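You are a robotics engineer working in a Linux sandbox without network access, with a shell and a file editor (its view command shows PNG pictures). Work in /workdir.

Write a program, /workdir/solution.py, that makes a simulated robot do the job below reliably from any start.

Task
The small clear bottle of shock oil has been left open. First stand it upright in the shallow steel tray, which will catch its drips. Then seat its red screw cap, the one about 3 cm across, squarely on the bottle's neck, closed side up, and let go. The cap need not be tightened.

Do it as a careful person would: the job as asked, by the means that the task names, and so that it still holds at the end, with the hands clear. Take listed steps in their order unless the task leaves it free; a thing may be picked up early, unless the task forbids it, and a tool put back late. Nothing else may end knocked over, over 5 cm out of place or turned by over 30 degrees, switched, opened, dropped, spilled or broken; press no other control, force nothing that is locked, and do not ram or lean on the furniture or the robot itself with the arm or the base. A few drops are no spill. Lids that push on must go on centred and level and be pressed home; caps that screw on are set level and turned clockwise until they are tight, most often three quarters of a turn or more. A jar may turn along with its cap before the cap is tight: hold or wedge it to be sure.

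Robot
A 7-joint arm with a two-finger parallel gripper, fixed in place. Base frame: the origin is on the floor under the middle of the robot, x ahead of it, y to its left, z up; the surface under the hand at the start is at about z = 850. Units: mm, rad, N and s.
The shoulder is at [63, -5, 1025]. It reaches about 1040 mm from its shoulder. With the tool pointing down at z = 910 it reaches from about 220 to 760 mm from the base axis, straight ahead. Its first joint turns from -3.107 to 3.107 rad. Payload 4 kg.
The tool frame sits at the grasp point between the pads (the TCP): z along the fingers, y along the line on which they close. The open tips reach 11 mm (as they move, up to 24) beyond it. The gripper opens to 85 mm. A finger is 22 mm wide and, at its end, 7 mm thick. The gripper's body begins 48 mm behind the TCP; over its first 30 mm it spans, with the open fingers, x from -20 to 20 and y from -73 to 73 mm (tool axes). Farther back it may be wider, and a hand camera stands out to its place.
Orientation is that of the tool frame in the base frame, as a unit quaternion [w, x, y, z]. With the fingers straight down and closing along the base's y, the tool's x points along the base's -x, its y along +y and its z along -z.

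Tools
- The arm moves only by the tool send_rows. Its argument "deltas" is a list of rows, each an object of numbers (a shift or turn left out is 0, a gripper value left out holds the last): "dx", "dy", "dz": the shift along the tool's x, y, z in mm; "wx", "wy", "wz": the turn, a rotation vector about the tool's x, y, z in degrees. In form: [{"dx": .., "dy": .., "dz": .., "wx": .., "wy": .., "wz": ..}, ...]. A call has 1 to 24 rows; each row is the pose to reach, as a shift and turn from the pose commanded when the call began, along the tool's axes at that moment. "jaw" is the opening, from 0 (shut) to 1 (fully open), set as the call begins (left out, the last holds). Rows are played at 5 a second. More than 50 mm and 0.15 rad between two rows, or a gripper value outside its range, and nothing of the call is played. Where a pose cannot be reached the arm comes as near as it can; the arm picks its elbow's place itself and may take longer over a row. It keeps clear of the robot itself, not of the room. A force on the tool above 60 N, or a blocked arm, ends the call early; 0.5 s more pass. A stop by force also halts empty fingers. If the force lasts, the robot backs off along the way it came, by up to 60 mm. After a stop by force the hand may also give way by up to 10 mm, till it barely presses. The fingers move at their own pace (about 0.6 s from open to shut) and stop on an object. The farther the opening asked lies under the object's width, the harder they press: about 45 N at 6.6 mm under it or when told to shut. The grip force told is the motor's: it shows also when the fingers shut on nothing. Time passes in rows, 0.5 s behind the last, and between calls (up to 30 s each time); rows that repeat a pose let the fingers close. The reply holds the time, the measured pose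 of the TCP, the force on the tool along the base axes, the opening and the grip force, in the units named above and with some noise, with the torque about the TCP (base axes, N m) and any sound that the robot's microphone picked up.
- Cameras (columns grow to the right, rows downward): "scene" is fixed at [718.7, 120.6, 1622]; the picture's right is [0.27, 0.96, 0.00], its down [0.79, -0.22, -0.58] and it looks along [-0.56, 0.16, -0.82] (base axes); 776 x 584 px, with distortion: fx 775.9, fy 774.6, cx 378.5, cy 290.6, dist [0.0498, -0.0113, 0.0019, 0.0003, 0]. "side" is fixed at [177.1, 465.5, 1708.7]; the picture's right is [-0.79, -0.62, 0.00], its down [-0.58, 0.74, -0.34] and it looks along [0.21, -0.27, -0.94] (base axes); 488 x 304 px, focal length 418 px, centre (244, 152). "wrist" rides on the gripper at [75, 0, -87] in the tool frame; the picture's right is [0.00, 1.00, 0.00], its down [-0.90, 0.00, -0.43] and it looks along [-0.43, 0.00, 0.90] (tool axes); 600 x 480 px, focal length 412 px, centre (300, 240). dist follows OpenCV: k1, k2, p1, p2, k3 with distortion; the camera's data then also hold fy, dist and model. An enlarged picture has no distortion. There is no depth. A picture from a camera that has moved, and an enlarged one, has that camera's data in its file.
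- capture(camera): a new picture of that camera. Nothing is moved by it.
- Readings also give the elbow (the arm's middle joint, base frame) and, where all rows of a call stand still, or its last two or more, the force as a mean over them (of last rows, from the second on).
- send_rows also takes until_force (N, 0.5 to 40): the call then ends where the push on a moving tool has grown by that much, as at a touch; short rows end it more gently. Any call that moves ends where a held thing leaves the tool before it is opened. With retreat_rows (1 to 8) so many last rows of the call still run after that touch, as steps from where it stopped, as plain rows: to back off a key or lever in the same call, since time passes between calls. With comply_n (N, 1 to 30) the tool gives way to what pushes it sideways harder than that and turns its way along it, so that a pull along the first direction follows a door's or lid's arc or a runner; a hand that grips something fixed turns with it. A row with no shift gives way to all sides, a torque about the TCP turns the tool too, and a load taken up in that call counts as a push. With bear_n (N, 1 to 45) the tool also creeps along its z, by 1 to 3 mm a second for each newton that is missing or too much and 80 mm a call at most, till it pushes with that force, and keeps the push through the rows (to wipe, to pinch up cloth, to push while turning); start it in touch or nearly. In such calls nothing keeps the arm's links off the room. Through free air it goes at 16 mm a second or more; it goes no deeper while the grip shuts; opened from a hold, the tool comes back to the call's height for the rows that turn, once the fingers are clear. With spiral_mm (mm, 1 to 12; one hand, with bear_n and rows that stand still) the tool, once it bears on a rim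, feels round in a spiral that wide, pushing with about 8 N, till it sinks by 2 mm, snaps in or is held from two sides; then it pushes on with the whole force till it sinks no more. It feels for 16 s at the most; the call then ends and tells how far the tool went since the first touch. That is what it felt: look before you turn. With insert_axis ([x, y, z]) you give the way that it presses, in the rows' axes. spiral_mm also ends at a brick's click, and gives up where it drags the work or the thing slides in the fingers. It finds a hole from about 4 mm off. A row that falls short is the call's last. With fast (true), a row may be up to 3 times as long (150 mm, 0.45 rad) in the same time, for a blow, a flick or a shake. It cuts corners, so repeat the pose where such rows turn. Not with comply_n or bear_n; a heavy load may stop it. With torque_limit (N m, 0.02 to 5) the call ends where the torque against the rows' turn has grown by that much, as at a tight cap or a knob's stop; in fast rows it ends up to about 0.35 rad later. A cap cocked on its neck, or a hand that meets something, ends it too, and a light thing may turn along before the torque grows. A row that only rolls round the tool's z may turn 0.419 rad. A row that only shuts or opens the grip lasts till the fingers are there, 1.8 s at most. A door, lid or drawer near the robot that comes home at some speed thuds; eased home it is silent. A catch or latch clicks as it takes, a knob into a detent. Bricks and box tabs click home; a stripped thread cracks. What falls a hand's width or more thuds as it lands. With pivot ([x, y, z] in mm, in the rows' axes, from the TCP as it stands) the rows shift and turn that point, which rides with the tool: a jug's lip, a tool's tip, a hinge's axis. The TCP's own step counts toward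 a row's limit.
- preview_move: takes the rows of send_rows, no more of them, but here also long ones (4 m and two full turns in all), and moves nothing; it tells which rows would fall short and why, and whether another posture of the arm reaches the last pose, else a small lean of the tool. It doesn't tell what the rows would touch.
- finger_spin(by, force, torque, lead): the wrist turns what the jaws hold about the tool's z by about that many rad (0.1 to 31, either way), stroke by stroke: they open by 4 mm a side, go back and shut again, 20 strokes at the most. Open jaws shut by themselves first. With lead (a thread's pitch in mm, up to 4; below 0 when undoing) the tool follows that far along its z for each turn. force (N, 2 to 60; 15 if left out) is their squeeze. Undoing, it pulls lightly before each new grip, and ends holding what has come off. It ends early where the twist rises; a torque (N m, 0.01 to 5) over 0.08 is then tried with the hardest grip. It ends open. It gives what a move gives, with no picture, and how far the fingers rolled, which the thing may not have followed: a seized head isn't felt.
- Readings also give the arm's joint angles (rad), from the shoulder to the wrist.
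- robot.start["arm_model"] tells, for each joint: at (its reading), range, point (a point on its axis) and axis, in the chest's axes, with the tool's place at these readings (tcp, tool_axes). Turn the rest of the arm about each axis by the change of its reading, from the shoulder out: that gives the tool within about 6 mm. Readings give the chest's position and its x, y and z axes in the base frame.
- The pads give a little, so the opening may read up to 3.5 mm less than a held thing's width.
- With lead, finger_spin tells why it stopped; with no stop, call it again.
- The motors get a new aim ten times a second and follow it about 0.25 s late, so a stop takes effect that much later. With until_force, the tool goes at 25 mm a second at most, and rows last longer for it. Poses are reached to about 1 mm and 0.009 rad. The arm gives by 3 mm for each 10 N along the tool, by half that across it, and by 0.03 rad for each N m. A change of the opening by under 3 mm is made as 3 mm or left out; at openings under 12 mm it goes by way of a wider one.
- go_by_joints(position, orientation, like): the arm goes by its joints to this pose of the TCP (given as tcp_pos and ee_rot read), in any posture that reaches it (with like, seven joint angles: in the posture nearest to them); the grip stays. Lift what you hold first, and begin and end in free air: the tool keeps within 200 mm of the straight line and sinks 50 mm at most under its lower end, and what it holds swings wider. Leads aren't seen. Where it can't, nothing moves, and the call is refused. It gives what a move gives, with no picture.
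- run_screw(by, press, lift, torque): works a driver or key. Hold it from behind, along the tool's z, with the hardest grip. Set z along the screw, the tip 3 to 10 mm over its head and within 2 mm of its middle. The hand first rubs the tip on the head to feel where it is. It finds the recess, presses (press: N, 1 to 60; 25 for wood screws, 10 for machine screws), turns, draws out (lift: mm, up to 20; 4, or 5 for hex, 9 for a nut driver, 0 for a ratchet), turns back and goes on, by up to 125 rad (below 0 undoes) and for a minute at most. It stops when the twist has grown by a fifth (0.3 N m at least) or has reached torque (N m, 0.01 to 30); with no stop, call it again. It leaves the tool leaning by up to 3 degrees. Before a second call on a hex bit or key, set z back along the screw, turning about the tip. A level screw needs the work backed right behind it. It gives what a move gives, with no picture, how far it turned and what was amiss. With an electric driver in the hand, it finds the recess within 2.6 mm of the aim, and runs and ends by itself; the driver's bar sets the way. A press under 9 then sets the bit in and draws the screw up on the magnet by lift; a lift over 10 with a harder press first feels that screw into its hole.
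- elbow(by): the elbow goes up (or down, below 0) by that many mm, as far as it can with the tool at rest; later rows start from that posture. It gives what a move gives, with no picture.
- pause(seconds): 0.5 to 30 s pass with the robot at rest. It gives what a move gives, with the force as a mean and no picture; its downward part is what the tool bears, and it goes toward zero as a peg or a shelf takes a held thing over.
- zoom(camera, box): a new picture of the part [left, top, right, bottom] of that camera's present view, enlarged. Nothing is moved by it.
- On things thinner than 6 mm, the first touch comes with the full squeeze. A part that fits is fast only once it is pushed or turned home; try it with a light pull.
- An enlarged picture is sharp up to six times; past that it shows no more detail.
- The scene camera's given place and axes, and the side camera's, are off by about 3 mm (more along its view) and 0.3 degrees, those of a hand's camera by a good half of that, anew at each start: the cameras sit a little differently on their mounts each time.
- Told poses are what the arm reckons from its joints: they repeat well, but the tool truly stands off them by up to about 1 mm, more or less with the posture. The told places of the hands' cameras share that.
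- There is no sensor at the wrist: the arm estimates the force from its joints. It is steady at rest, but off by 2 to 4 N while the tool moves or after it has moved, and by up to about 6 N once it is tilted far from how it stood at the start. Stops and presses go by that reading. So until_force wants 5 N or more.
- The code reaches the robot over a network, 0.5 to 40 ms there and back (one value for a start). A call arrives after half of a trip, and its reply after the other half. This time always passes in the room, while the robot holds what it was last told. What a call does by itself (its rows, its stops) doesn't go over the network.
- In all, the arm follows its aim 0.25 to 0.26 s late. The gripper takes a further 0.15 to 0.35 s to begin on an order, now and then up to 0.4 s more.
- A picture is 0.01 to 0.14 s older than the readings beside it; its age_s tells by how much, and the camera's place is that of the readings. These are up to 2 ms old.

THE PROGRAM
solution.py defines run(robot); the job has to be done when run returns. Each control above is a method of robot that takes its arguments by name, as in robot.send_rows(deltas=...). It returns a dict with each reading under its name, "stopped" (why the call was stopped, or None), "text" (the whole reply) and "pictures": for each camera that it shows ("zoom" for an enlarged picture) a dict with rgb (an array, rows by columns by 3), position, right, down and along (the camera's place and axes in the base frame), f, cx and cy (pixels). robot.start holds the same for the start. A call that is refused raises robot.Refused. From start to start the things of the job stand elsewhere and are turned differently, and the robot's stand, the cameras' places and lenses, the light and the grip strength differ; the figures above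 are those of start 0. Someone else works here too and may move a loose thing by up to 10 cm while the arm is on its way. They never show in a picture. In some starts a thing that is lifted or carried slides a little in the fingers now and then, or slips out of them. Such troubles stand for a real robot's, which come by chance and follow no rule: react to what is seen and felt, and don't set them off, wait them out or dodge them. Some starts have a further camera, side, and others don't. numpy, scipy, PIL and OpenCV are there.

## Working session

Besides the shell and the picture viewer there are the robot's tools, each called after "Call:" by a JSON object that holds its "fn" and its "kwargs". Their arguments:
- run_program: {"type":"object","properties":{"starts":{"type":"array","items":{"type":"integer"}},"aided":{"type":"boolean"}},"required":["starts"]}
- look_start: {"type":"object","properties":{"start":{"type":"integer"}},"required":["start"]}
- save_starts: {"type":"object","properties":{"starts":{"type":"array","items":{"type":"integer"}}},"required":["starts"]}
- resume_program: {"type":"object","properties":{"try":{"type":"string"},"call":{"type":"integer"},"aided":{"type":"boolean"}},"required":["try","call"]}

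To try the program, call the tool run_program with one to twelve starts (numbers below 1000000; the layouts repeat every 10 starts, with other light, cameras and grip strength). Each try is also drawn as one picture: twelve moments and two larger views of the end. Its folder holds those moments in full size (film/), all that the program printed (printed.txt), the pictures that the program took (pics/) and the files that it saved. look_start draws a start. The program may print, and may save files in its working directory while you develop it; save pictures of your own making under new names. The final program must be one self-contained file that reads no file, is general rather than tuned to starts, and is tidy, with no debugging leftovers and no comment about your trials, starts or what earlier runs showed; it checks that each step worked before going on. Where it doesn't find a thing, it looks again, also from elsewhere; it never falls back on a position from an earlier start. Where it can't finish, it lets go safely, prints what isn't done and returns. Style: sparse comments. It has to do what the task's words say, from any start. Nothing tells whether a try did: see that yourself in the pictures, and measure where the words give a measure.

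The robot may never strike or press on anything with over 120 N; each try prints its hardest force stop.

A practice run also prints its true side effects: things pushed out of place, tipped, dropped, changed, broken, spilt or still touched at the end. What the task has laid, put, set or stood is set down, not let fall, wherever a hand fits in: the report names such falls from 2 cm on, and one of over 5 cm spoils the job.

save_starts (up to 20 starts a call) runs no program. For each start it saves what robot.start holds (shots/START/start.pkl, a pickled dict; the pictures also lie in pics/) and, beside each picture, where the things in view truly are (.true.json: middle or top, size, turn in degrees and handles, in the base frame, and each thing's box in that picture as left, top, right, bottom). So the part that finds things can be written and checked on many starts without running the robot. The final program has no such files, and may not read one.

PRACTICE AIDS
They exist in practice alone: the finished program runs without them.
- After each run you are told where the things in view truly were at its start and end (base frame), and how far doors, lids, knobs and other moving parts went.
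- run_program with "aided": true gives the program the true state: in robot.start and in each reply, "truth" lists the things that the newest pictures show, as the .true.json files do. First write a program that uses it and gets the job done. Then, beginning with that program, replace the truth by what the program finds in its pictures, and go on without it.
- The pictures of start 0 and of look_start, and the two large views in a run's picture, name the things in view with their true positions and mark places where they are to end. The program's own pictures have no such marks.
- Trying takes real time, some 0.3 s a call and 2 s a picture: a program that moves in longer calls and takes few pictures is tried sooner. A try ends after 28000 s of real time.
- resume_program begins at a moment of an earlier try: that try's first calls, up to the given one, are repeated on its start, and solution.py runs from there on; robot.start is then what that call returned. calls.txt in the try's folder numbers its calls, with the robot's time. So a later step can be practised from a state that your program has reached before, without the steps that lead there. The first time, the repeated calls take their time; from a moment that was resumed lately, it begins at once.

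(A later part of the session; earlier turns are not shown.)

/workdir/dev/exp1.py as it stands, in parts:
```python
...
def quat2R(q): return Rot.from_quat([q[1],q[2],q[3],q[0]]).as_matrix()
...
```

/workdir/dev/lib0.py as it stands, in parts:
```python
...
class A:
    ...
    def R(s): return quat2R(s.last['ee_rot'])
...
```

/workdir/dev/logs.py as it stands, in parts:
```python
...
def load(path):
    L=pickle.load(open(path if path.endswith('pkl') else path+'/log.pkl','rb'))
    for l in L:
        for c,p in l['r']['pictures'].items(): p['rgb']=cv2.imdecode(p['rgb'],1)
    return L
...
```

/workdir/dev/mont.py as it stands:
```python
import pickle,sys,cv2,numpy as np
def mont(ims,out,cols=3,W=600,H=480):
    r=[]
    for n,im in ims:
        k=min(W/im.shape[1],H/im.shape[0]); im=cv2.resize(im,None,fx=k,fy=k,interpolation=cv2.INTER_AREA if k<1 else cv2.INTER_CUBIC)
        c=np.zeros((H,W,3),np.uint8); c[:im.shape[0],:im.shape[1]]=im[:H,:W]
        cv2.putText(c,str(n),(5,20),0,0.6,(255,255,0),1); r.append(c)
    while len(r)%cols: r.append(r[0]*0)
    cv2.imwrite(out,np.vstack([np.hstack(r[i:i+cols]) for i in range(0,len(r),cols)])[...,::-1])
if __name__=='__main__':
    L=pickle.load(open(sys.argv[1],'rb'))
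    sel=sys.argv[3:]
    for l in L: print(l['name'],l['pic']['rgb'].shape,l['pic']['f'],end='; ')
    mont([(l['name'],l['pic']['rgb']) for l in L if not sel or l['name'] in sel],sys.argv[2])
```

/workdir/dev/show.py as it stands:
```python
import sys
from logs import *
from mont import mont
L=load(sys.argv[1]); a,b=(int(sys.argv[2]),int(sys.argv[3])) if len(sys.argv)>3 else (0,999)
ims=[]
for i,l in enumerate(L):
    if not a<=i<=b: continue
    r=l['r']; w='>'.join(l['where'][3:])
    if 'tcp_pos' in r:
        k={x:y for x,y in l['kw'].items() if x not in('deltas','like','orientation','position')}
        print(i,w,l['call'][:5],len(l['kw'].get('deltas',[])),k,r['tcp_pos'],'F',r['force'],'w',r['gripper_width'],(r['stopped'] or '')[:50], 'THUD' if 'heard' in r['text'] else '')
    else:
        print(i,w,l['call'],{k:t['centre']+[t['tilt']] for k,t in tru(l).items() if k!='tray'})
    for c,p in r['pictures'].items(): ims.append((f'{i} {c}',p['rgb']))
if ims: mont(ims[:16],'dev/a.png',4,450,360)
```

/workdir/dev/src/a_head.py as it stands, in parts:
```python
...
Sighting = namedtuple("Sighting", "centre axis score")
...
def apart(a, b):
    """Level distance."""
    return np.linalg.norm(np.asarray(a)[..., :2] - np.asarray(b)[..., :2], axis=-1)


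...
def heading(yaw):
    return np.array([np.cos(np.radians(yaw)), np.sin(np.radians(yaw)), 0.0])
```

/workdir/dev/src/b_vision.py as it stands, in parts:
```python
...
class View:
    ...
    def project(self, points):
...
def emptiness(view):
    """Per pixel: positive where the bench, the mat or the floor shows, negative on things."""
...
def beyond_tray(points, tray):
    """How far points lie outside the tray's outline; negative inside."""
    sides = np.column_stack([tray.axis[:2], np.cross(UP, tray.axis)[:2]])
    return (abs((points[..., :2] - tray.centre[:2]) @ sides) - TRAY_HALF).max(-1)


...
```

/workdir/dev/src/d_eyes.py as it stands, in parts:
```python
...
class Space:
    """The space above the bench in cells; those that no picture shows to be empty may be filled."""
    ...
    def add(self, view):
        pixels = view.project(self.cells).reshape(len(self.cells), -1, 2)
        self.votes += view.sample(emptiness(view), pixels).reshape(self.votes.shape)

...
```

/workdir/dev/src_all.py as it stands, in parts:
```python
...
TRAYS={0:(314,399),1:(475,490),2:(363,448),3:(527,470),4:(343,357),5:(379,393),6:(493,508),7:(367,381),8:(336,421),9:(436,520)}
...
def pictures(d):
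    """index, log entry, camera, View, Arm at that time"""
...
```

Call:
{"fn": "run_program", "kwargs": {"starts": [20,21,22,23], "aided": true}}

```text
start 20: the program ran to its end; ended at 93 s after 103 calls; force stops 0; side effects: none; picture: runs/012_start20/film.png
truly, at the start (base frame, mm): shock oil bottle middle [455.0, 391.0, 906.0], turned -8.0 degrees; steel parts tray top [314.0, 399.0, 852.0], turned -45.0 degrees; lid middle [441.0, 158.0, 858.0], turned -45.0 degrees; steel parts tray middle [314.0, 399.0, 860.0], turned -45.0 degrees
truly, at the end (base frame, mm): shock oil bottle middle [315.0, 400.0, 908.0], turned 4.0 degrees; steel parts tray top [314.0, 399.0, 852.0], turned -45.0 degrees; lid middle [315.0, 400.0, 963.0], turned -7.0 degrees; steel parts tray middle [314.0, 399.0, 860.0], turned -45.0 degrees; front right wheel middle [644.0, 390.0, 966.0], turned to -0.0 degrees (shut 0.0, open 360.0); right steering knuckle middle [651.0, 382.0, 963.0], turned to 0.0 degrees (shut 0.0, open 28.0); steering tie rod middle [670.0, 342.0, 957.0], turned to -0.0 degrees (shut 0.0, open 30.0); steering servo arm middle [677.0, 346.0, 962.0], turned to 0.0 degrees (shut 0.0, open 30.0); cream pack balance plug middle [694.0, 446.0, 988.0], turned 10.0 degrees; battery strap middle [703.0, 465.0, 1003.0], turned to 180.0 degrees (shut 0.0, open 180.0); balance wire middle [708.0, 440.0, 995.0]; cream pack plug middle [705.0, 482.0, 1009.0], turned 141.0 degrees; balance wire middle [709.0, 437.0, 996.0]; balance wire middle [711.0, 440.0, 996.0]; light kit lead middle [657.0, 395.0, 859.0], turned -45.0 degrees; pack wire middle [721.0, 460.0, 1002.0]
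truly, parts that move: front right wheel turns from 0 (shut) to 360 (open) degrees: -0 at the start, -0 to -0 on the way, -0 at the end; right steering knuckle turns from 0 (shut) to 28 (open) degrees: 0 at the start, 0 to 0 on the way, 0 at the end; steering tie rod turns from 0 (shut) to 30 (open) degrees: -0 at the start, -0 to -0 on the way, -0 at the end; steering servo arm turns from 0 (shut) to 30 (open) degrees: 0 at the start, 0 to 0 on the way, 0 at the end; battery strap turns from 0 (shut) to 180 (open) degrees: 180 at the start, 180 to 180 on the way, 180 at the end; front left wheel turns from 0 (shut) to 360 (open) degrees: -0 at the start, -0 to -0 on the way, -0 at the end; radio power switch slides from 0 (shut) to 10 (open) mm: 0 at the start, 0 to 0 on the way, 0 at the end
see tray [315.9 396.2 870. ] 0.95
see bottle [458.1 389.4 940.4] 1.0
pose [454. 388. 953.  15.  10.] -30 0 0
see bottle [454.2 388.1 946.9] 0.99
pose [316. 396. 955.  27.  10.] -30 0 0
carry 0
see tray [313.4 396.2 870. ] 0.97
see bottle [316.4 396.5 949. ] 1.0
see tray [313.8 396.9 870. ] 0.97
see cap [439.5 156.  857.2] 1.0
pose [440. 156. 857.  -8.  10.] -30 0 0
see cap [440.5 155.5 857.8] 0.96
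pose [316. 396. 988.  27.  10.] -30 0 0
carry 0 0 0 0
see bottle [316.4 396.5 949. ] 0.78
miss [ -0.19   0.88 -12.21] -2.0 0.71 0.98
miss [-0.64 -0.1  -0.13] -1.7 0.81 1.0
miss [ 0.65  0.24 -0.13] -1.9 0.86 1.0
miss [-0.75 -0.17  0.12] -1.7 0.87 1.0
miss [ 0.2  -0.62 -0.11] -2.0 0.78 1.0
miss [-0.33  0.88 -0.1 ] -1.8 0.87 1.0
miss [ 0.32 -0.34 -0.51] -1.6 0.89 1.0
miss [-0.6   0.26 -0.3 ] -1.7 0.88 1.0
miss [ 0.41 -0.16  0.75] -1.7 0.93 1.0
miss [ 0.35 -0.22 -0.41] -1.7 0.88 1.0
miss [-0.56  0.24 -0.3 ] -1.7 0.89 1.0
miss [0.12 0.72 0.16] -1.5 0.91 1.0
final Sighting(centre=array([315.78253184, 397.54969567, 963.60322951]), axis=array([ 0.00135953, -0.00769435,  0.99996947]), score=0.825) Sighting(centre=array([315.21674721, 397.24024642, 948.91298343]), axis=array([0., 0., 1.]), score=1.0)
Done: the bottle stands in the tray and its cap sits on the neck.

start 21: the program ran to its end; ended at 119 s after 133 calls; force stops 0; side effects: none; picture: runs/012_start21/film.png
truly, at the start (base frame, mm): shock oil bottle middle [501.0, 364.0, 906.0], turned -175.0 degrees; steel parts tray top [475.0, 490.0, 852.0], turned -45.0 degrees; lid middle [602.0, 249.0, 858.0], turned -45.0 degrees; steering tie rod middle [741.0, 342.0, 957.0], turned to -0.0 degrees (shut 0.0, open 30.0)
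truly, at the end (base frame, mm): shock oil bottle middle [474.0, 491.0, 908.0], turned -165.0 degrees; steel parts tray top [475.0, 490.0, 852.0], turned -45.0 degrees; lid middle [474.0, 491.0, 963.0], turned -20.0 degrees; steel parts tray middle [475.0, 490.0, 860.0], turned -45.0 degrees; front right wheel middle [714.0, 390.0, 966.0], turned to -0.0 degrees (shut 0.0, open 360.0); cream pack balance plug middle [765.0, 446.0, 988.0], turned 10.0 degrees; cream pack plug middle [776.0, 483.0, 1009.0], turned 142.0 degrees; battery strap middle [773.0, 465.0, 1003.0], turned to 180.0 degrees (shut 0.0, open 180.0); balance wire middle [778.0, 440.0, 995.0]; balance wire middle [780.0, 437.0, 996.0]; balance wire middle [782.0, 441.0, 996.0]; pack wire middle [791.0, 460.0, 1002.0]; pack wire middle [794.0, 463.0, 1003.0]; steering tie rod middle [741.0, 342.0, 957.0], turned to -0.0 degrees (shut 0.0, open 30.0); steering stick middle [572.0, 762.0, 913.0], turned to -0.0 degrees (shut 0.0, open 25.0); radio power switch middle [513.0, 768.0, 892.0], slid to 0.0 (shut 0.0, open 10.0)
truly, parts that move: steering tie rod turns from 0 (shut) to 30 (open) degrees: -0 at the start, -0 to -0 on the way, -0 at the end; front right wheel turns from 0 (shut) to 360 (open) degrees: -0 at the start, -0 to -0 on the way, -0 at the end; battery strap turns from 0 (shut) to 180 (open) degrees: 180 at the start, 180 to 180 on the way, 180 at the end; radio power switch slides from 0 (shut) to 10 (open) mm: 0 at the start, 0 to 0 on the way, 0 at the end; steering stick turns from 0 (shut) to 25 (open) degrees: -0 at the start, -0 to -0 on the way, -0 at the end; front left wheel turns from 0 (shut) to 360 (open) degrees: -0 at the start, -0 to -0 on the way, -0 at the end
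see tray [474.1 490.9 870. ] 0.98
see bottle [500.8 365.8 944.8] 1.0
pose [500. 366. 953.  10.  10.] -30 0 0
see bottle [499.7 365.  946.7] 0.99
pose [474. 491. 955.  20.  10.] -30 0 0
carry 0
see tray [474.1 490.9 870. ] 0.97
see bottle [472.9 491.6 948.6] 1.0
see tray [474.7 490.9 870. ] 0.97
see cap [601.2 250.7 857.5] 1.0
pose [601. 251. 858.  -5.  10.] -30 0 0
see cap [601.6 249.8 858.2] 0.97
pose [473. 492. 988.  20.  10.] -30 0 0
carry 0 0 0 0
see bottle [473.  491.6 948.5] 0.83
miss [ -0.23  -0.71 -12.44] -1.1 0.99 1.0
miss [-0.96 -0.46  0.32] -1.0 0.98 1.0
miss [ 0.48 -0.37 -0.21] -0.9 0.98 1.0
miss [-0.43  0.28  0.22] -1.1 0.96 1.0
miss [ 0.43 -0.34  0.12] -1.1 0.94 1.0
miss [-0.46  0.29  0.31] -1.2 0.97 1.0
miss [0.4  0.42 0.08] -1.0 0.97 0.99
miss [0.33 0.39 0.1 ] -1.1 0.96 1.0
miss [-0.22 -0.34 -0.88] -1.0 0.97 1.0
miss [-0.21 -0.3   0.15] -1.0 0.98 1.0
miss [0.31 0.44 0.17] -1.0 0.98 1.0
miss [-0.16 -0.31  0.32] -0.9 0.96 0.99
miss [ 0.88  0.78 -0.49] -1.3 0.96 1.0
miss [-0.19 -0.87 -0.21] -1.3 0.99 1.0
miss [ 0.44 -0.03 -0.43] -1.2 0.96 0.99
miss [-0.37  0.59  1.03] -1.2 0.97 1.0
miss [-0.04 -0.79 -0.24] -1.2 0.97 1.0
miss [ 0.47 -0.02 -0.27] -1.2 0.97 1.0
final Sighting(centre=array([473.84635399, 491.63511035, 963.26860272]), axis=array([0.00723937, 0.00482102, 0.99996217]), score=0.8416666666666667) Sighting(centre=array([473.25400673, 491.45102141, 948.5592721 ]), axis=array([0., 0., 1.]), score=1.0)
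Done: the bottle stands in the tray and its cap sits on the neck.

start 22: the program ran to its end; ended at 2 s after 3 calls; force stops 0; side effects: none; picture: runs/012_start22/film.png
truly, at the start (base frame, mm): shock oil bottle middle [571.0, 392.0, 906.0], turned 38.0 degrees; steel parts tray top [363.0, 448.0, 852.0], turned -45.0 degrees; lid middle [490.0, 207.0, 858.0], turned -45.0 degrees; steel parts tray middle [363.0, 448.0, 860.0], turned -45.0 degrees
truly, at the end (base frame, mm): shock oil bottle middle [571.0, 392.0, 906.0], turned 38.0 degrees; steel parts tray top [363.0, 448.0, 852.0], turned -45.0 degrees; lid middle [490.0, 207.0, 858.0], turned -45.0 degrees; steel parts tray middle [363.0, 448.0, 860.0], turned -45.0 degrees
Not done: the bottle is not in the tray and not capped (it found no way there; nothing moved).

start 23: the program ran to its end; ended at 136 s after 106 calls; force stops 0; side effects: none; picture: runs/012_start23/film.png
truly, at the start (base frame, mm): shock oil bottle middle [633.0, 120.0, 906.0], turned -132.0 degrees; steel parts tray top [527.0, 470.0, 852.0], turned -45.0 degrees; lid middle [654.0, 230.0, 858.0], turned -45.0 degrees
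truly, at the end (base frame, mm): shock oil bottle middle [528.0, 471.0, 908.0], turned -90.0 degrees; steel parts tray top [527.0, 470.0, 852.0], turned -45.0 degrees; lid middle [808.0, 265.0, 858.0], turned 172.0 degrees
truly, parts that move: front right wheel turns from 0 (shut) to 360 (open) degrees: -0 at the start, -0 to -0 on the way, -0 at the end; right steering knuckle turns from 0 (shut) to 28 (open) degrees: 0 at the start, 0 to 0 on the way, 0 at the end; battery strap turns from 0 (shut) to 180 (open) degrees: 180 at the start, 180 to 180 on the way, 180 at the end; radio power switch slides from 0 (shut) to 10 (open) mm: 0 at the start, 0 to 0 on the way, 0 at the end; steering stick turns from 0 (shut) to 25 (open) degrees: -0 at the start, -0 to -0 on the way, -0 at the end; steering tie rod turns from 0 (shut) to 30 (open) degrees: -0 at the start, -0 to -0 on the way, -0 at the end; steering servo arm turns from 0 (shut) to 30 (open) degrees: 0 at the start, 0 to 0 on the way, 0 at the end; left steering knuckle turns from 0 (shut) to 28 (open) degrees: 0 at the start, 0 to 0 on the way, 0 at the end
see tray [526.7 471.5 870. ] 0.96
see bottle [632.7 121.3 946.2] 1.0
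pose [633. 121. 953. -18.  20.] -30 0 0
see bottle [632.8 121.  946.8] 0.95
pose [527. 471. 957.  15.  20.] -30 0 0
carry 15
see tray [526.7 471.5 870. ] 0.9
see bottle [526.9 472.2 948.6] 1.0
see tray [524.7 471.3 870. ] 0.86
see cap [654.2 231.7 856.7] 0.99
pose [654. 232. 857.  -9.  20.] -30 0 0
see cap [654.2 231.7 858.2] 1.0
pose [527. 472. 988.  15.  20.] -30 0 0
carry 32 32 28 14
Looking again: stopped in row 4: the held thing left the tool; the commanded pose is now the measured one
see tray [524.7 473.8 870. ] 0.96
see bottle [526.7 472.6 948.5] 0.99
see cap [565.9 481.2 857.8] 0.0
Not done: the cap is not on the bottle (the cap is not to be found).
```

```bash
cd /workdir; cat > dev/t_x.py <<'E'
exec(open('/workdir/dev/src_all.py').read())
L=load('runs/012_start21'); st=None
for i,l in enumerate(L):
    r=l['r']
    if 'tcp_pos' in r:
        if 'seat_cap' in l['where'] and l['call']=='send_rows':
            d=l['kw']['deltas'][-1]; R=quat2R(st['ee_rot']); cmd=R@[d['dx'],d['dy'],d['dz']]
            pin=lambda s:np.array(s['tcp_pos'])+19*quat2R(s['ee_rot'])[:,2]
            print(i,'cmd',cmd,'rot',np.array([d['wx'],d['wy'],d['wz']]),'moved',np.array(r['tcp_pos'])-st['tcp_pos'],r['tcp_pos'],r['ee_rot'],r['force'],bool(r['stopped']))
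        elif 'seat_cap' in l['where']: print(i,l['call'],r['tcp_pos'])
        st=r
L=load('runs/012_start22')
for l in L: print(l['call'],l['r']['tcp_pos'],l['r']['joint angles'])
E
python dev/t_x.py; python dev/show.py runs/012_start23 44 75 | cut -c1-150 | grep -v "go_over"
```

```text
62 cmd [ -0.07  -0.46 -12.65] rot [ 0.  0.  0.] moved [  0.7  -0.3 -12.7] [470.0, 489.4, 994.5] [0.085, -0.174, 0.981, 0.016] [0.0, -0.5, 1.4] False
65 cmd [-1.07 -0.35  0.2 ] rot [ 0.  0.  0.] moved [-1.3  0.1  0.8] [468.7, 489.5, 995.3] [0.086, -0.174, 0.981, 0.016] [0.5, -0.6, 0.5] False
68 cmd [ 0.45 -0.43 -0.48] rot [ 0.  0.  0.] moved [ 0.7 -0.7 -0.5] [469.4, 488.8, 994.8] [0.086, -0.174, 0.981, 0.016] [0.2, -0.5, 0.3] False
71 cmd [-0.52  0.32  0.04] rot [ 0.  0.  0.] moved [-0.9  0.6  0. ] [468.5, 489.4, 994.8] [0.086, -0.174, 0.981, 0.016] [0.3, -0.9, 0.4] False
74 cmd [ 0.48 -0.39 -0.  ] rot [ 0.  0.  0.] moved [ 0.8 -0.7  0.3] [469.3, 488.7, 995.1] [0.086, -0.174, 0.981, 0.016] [0.1, -0.9, -0.1] False
77 cmd [-0.53  0.34  0.14] rot [ 0.  0.  0.] moved [-0.8  0.6 -0.3] [468.5, 489.3, 994.8] [0.086, -0.174, 0.981, 0.016] [0.5, -0.7, -0.4] False
78 cmd [  0.04  -0.01 -16.39] rot [ 0.  0.  0.] moved [ 0.1  0.2 -3.2] [468.6, 489.5, 991.6] [0.088, -0.173, 0.981, 0.017] [-0.2, 0.2, 0.4] True
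79 pause [468.1, 488.5, 991.9]
82 cmd [-0.02  0.05  3.64] rot [ 0.16 -0.   -0.03] moved [ 0.5  0.3  3. ] [468.6, 488.8, 994.9] [0.084, -0.174, 0.981, 0.014] [0.2, 1.1, -1.3] False
85 cmd [ 0.29  0.37  0.28] rot [ 0.  0.  0.] moved [ 0.1  0.   0.1] [468.7, 488.8, 995.0] [0.084, -0.174, 0.981, 0.014] [0.3, 1.1, -1.5] False
88 cmd [ 0.31  0.47  0.29] rot [ 0.  0.  0.] moved [ 0.5  0.7  0.7] [469.2, 489.5, 995.7] [0.084, -0.174, 0.981, 0.014] [0.1, 0.8, -0.7] False
91 cmd [-0.3  -0.36 -0.87] rot [ 0.  0.  0.] moved [ 0.   0.  -0.8] [469.2, 489.5, 994.9] [0.084, -0.174, 0.981, 0.014] [0.3, 0.7, -0.5] False
94 cmd [-0.34 -0.42  0.14] rot [ 0.  0.  0.] moved [-0.6 -0.8  0.1] [468.6, 488.7, 995.0] [0.084, -0.174, 0.981, 0.014] [0.6, 0.6, -0.2] False
97 cmd [ 0.29  0.47  0.17] rot [ 0.  0.  0.] moved [ 0.7  0.8 -0.4] [469.3, 489.5, 994.6] [0.084, -0.174, 0.981, 0.014] [-0.4, 0.1, -0.3] False
100 cmd [-0.29 -0.39  0.5 ] rot [ 0.  0.  0.] moved [-0.8 -0.8  1.4] [468.5, 488.7, 996.0] [0.084, -0.174, 0.981, 0.014] [0.0, 0.3, 0.0] False
101 cmd [ -0.07  -0.01 -16.55] rot [ 0.  0.  0.] moved [ 0.5  0.8 -4.3] [469.0, 489.5, 991.7] [0.087, -0.173, 0.981, 0.015] [-1.8, 0.5, 1.1] True
102 pause [469.0, 489.4, 991.7]
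105 cmd [ 0.   -0.01  3.92] rot [-0.04  0.    0.01] moved [-0.4 -1.2  3.5] [468.6, 488.2, 995.2] [0.087, -0.173, 0.981, 0.015] [-1.8, 0.8, -0.1] False
106 pause [468.7, 488.3, 995.6]
109 cmd [ 0.97  1.11 -0.49] rot [ 0.  0.  0.] moved [ 1.1  1.6 -0.3] [469.8, 489.9, 995.3] [0.087, -0.173, 0.981, 0.015] [-1.8, 0.0, 0.2] False
112 cmd [-0.16 -0.79 -0.26] rot [ 0.  0.  0.] moved [-0.7 -0.7  0.1] [469.1, 489.2, 995.4] [0.087, -0.173, 0.981, 0.015] [-1.1, 0.8, 0.1] False
115 cmd [ 0.62 -0.   -0.58] rot [ 0.  0.  0.] moved [ 0.8 -0.6 -1.3] [469.9, 488.6, 994.1] [0.087, -0.173, 0.981, 0.015] [-1.3, 0.6, 0.5] False
118 cmd [-0.3   0.79  1.15] rot [ 0.  0.  0.] moved [-0.3  1.5  1. ] [469.6, 490.1, 995.1] [0.087, -0.173, 0.981, 0.015] [-1.5, -0.3, 0.0] False
121 cmd [ 0.01 -0.86 -0.11] rot [ 0.  0.  0.] moved [-0.6 -0.9  0. ] [469.0, 489.2, 995.1] [0.087, -0.173, 0.981, 0.015] [-1.6, -0.5, 0.1] False
124 cmd [ 0.68 -0.06 -0.22] rot [ 0.  0.  0.] moved [ 1.2  0.1 -0.1] [470.2, 489.3, 995.0] [0.087, -0.173, 0.981, 0.015] [-1.9, -0.3, 0.2] False
125 cmd [  0.    -0.09 -16.4 ] rot [ 0.  0.  0.] moved [ -0.3  -0.3 -12.6] [469.9, 489.0, 982.4] [0.087, -0.173, 0.981, 0.015] [-0.2, -0.1, 1.4] True
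126 pause [469.9, 489.1, 982.4]
start [114.2, 358.4, 1122.6] [1.405, 0.115, -0.014, 1.489, 0.002, 1.536, 1.724]
send_rows [114.1, 358.1, 1158.7] [1.398, 0.117, -0.021, 1.374, 0.002, 1.651, 1.723]
send_rows [114.2, 358.1, 1158.5] [1.4, 0.117, -0.021, 1.374, 0.002, 1.651, 1.724]
44 cap_bottle>find>see>measure>magnify zoom {'bot': [528.0, 471.0, 908.0, 0], 'cap': [654.0, 230.0, 858.0, 0]}
45 cap_bottle>take>jaw send_ 2 {'jaw': 0.5882352941176471} [601.5, 235.3, 1108.9] F [-0.9, 1.3, 0.8] w 49.9  
46 cap_bottle>take>move>play send_ 3 {} [647.4, 232.6, 1108.1] F [-1.7, 1.1, 0.5] w 49.9  
47 cap_bottle>take>move>play send_ 7 {'until_force': 10.0} [648.4, 232.6, 914.3] F [-1.4, 1.1, 0.0] w 49.9  
48 cap_bottle>take>see>look capture {'bot': [528.0, 471.0, 908.0, 0], 'cap': [654.0, 230.0, 858.0, 0]}
49 cap_bottle>take>see>measure>magnify zoom {'bot': [528.0, 471.0, 908.0, 0], 'cap': [654.0, 230.0, 858.0, 0]}
50 cap_bottle>take>move>play send_ 2 {} [648.5, 232.7, 914.8] F [-1.5, 1.1, 0.3] w 49.9  
51 cap_bottle>take>move>play send_ 9 {'until_force': 8.0} [648.0, 233.1, 878.3] F [0.1, 1.2, 0.2] w 49.9  
52 cap_bottle>take>jaw send_ 2 {'jaw': 0.2858823529411765} [648.0, 233.1, 878.4] F [0.0, 1.4, 0.1] w 27.6  
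53 cap_bottle>shift>move>play send_ 3 {} [647.9, 232.8, 894.7] F [0.3, 1.5, 0.0] w 27.6  
54 cap_bottle>carry>move>play send_ 7 {} [647.1, 232.7, 1008.1] F [-1.2, 0.8, 0.1] w 27.6  
55 cap_bottle>carry>move>play send_ 9 {} [622.6, 289.0, 1008.1] F [-0.9, 0.7, 0.0] w 23.9 stopped in row 4: the held thing left the tool; th THUD
56 cap_bottle>carry>move>play>settle pause 0 {'seconds': 0.5} [622.2, 289.4, 1007.6] F [-1.2, 1.1, -0.4] w 23.9  
57 let_go>release>jaw send_ 2 {'jaw': 0.5882352941176471} [622.2, 289.4, 1007.6] F [-1.2, 1.0, -0.3] w 49.9  
58 let_go>release>shift>move>play send_ 6 {} [622.3, 288.8, 1050.3] F [-0.3, 0.8, 0.1] w 49.9  
59 let_go>move>play send_ 3 {} [621.8, 289.9, 1108.0] F [-0.3, 0.7, 1.6] w 49.9  
62 stand_bottle>find>see>look capture {'bot': [528.0, 471.0, 908.0, 0], 'cap': [808.0, 265.0, 858.0, 180]}
65 stand_bottle>find>see>look capture {'bot': [528.0, 471.0, 908.0, 0], 'cap': [808.0, 265.0, 858.0, 180]}
66 stand_bottle>find>see>measure>magnify zoom {'bot': [528.0, 471.0, 908.0, 0], 'cap': [808.0, 265.0, 858.0, 180]}
69 cap_bottle>find>see>look capture {'bot': [528.0, 471.0, 908.0, 0], 'cap': [808.0, 265.0, 858.0, 180]}
70 cap_bottle>find>leads>look capture {'bot': [528.0, 471.0, 908.0, 0], 'cap': [808.0, 265.0, 858.0, 180]}
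71 cap_bottle>find>leads>look capture {'bot': [528.0, 471.0, 908.0, 0], 'cap': [808.0, 265.0, 858.0, 180]}
74 cap_bottle>find>see>look capture {'bot': [528.0, 471.0, 908.0, 0], 'cap': [808.0, 265.0, 858.0, 180]}
```

View /workdir/runs/012_start23/film.png

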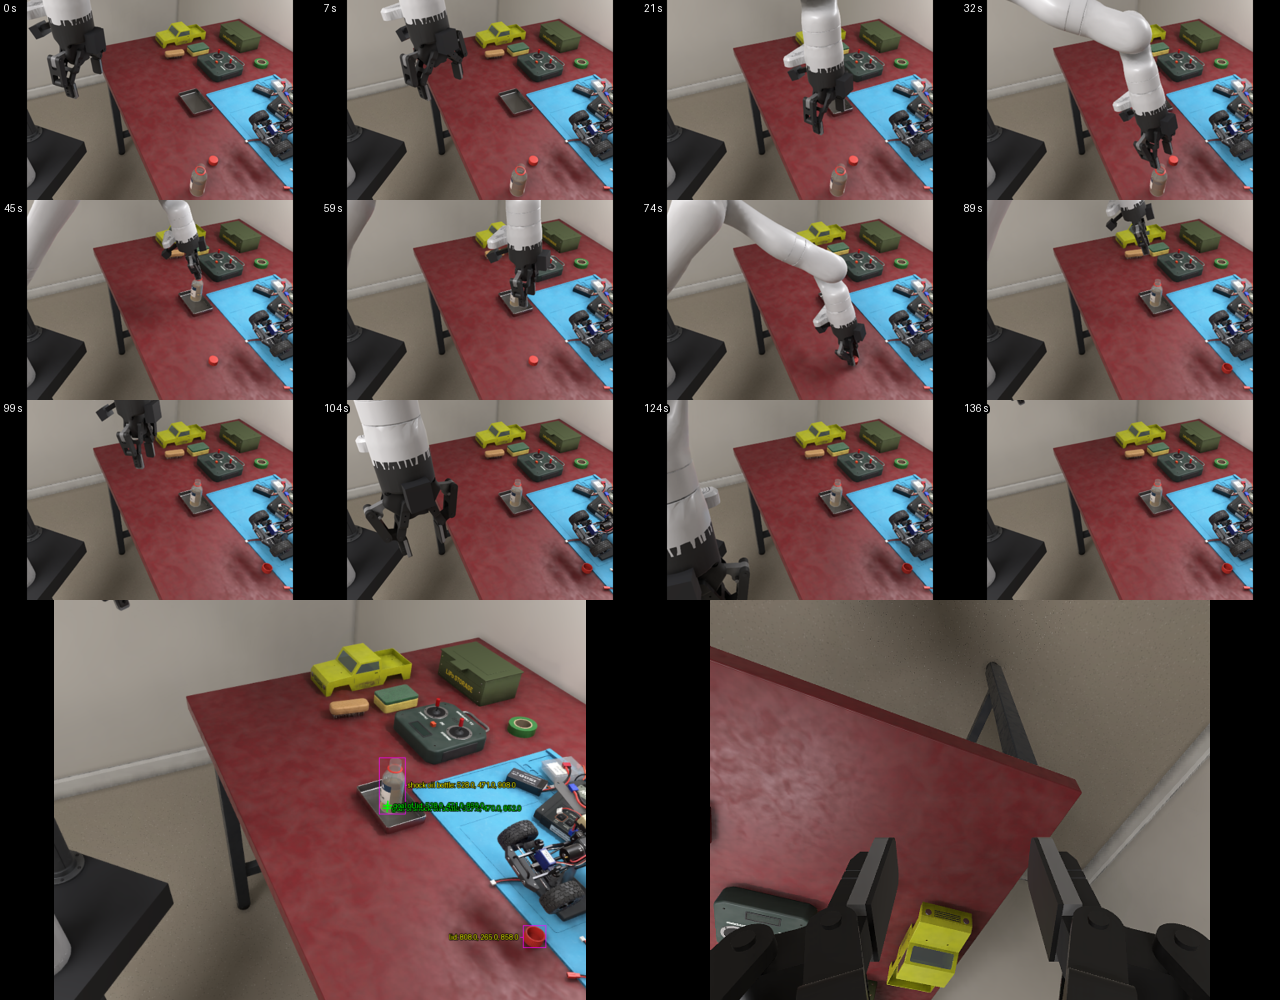

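```bash
cd /workdir; cat > dev/t_x.py <<'E'
exec(open('/workdir/dev/src_all.py').read())
ims=[]; S=Space(np.array([60,0,850.])); T={}
for i,l,c,v in pictures('runs/012_start23'):
    if c!='zoom' and 0<i<53:
        S.add(v); T.update(v.T); im=v.rgb.astype(np.uint8).copy(); e=emptiness(v); im[e<0]=im[e<0]//2+np.array([0,90,0],np.uint8); ims.append((f'{i} {c}',im,v))
g=S.cells[:,:,0]; tray=Sighting(np.array([*TRAYS[3],870]),heading(-45),1)
tops=S.tops((beyond_tray(g,tray)<15)|(apart(g,T['bot'])<40)|(apart(g,T['cap'])<30))
im=cv2.applyColorMap((tops*1.3).astype(np.uint8),cv2.COLORMAP_JET)[...,::-1].copy()
im[abs(beyond_tray(g,tray))<5]=255; im[apart(g,T['bot'])<21]=200; im[apart(g,T['cap'])<14]=(255,0,255)
out=[('map',cv2.resize(im[120:180,95:155][::-1,::-1],None,fx=7,fy=7,interpolation=0))]
sel=(tops>20)&(apart(g,[590,350])<90); print(np.c_[g[sel][:,:2],tops[sel]][:40].astype(int).tolist())
pts=np.array([[*p[:2],850+t] for p,t in zip(g[sel],tops[sel])])
for n,im,v in ims:
    for p in v.project(pts): cv2.circle(im,tuple(int(x) for x in p),2,(255,255,0),-1)
    out.append((n,im))
mont(out[:12],'dev/a.png',4,450,360)
E
python dev/t_x.py
```

```text
[[570, 390, 190], [580, 390, 190], [580, 400, 190], [590, 390, 190], [590, 400, 190], [590, 410, 190], [600, 410, 190], [600, 420, 190], [610, 410, 190], [610, 420, 190], [610, 430, 190], [620, 420, 190], [620, 430, 190], [630, 430, 190]]
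```

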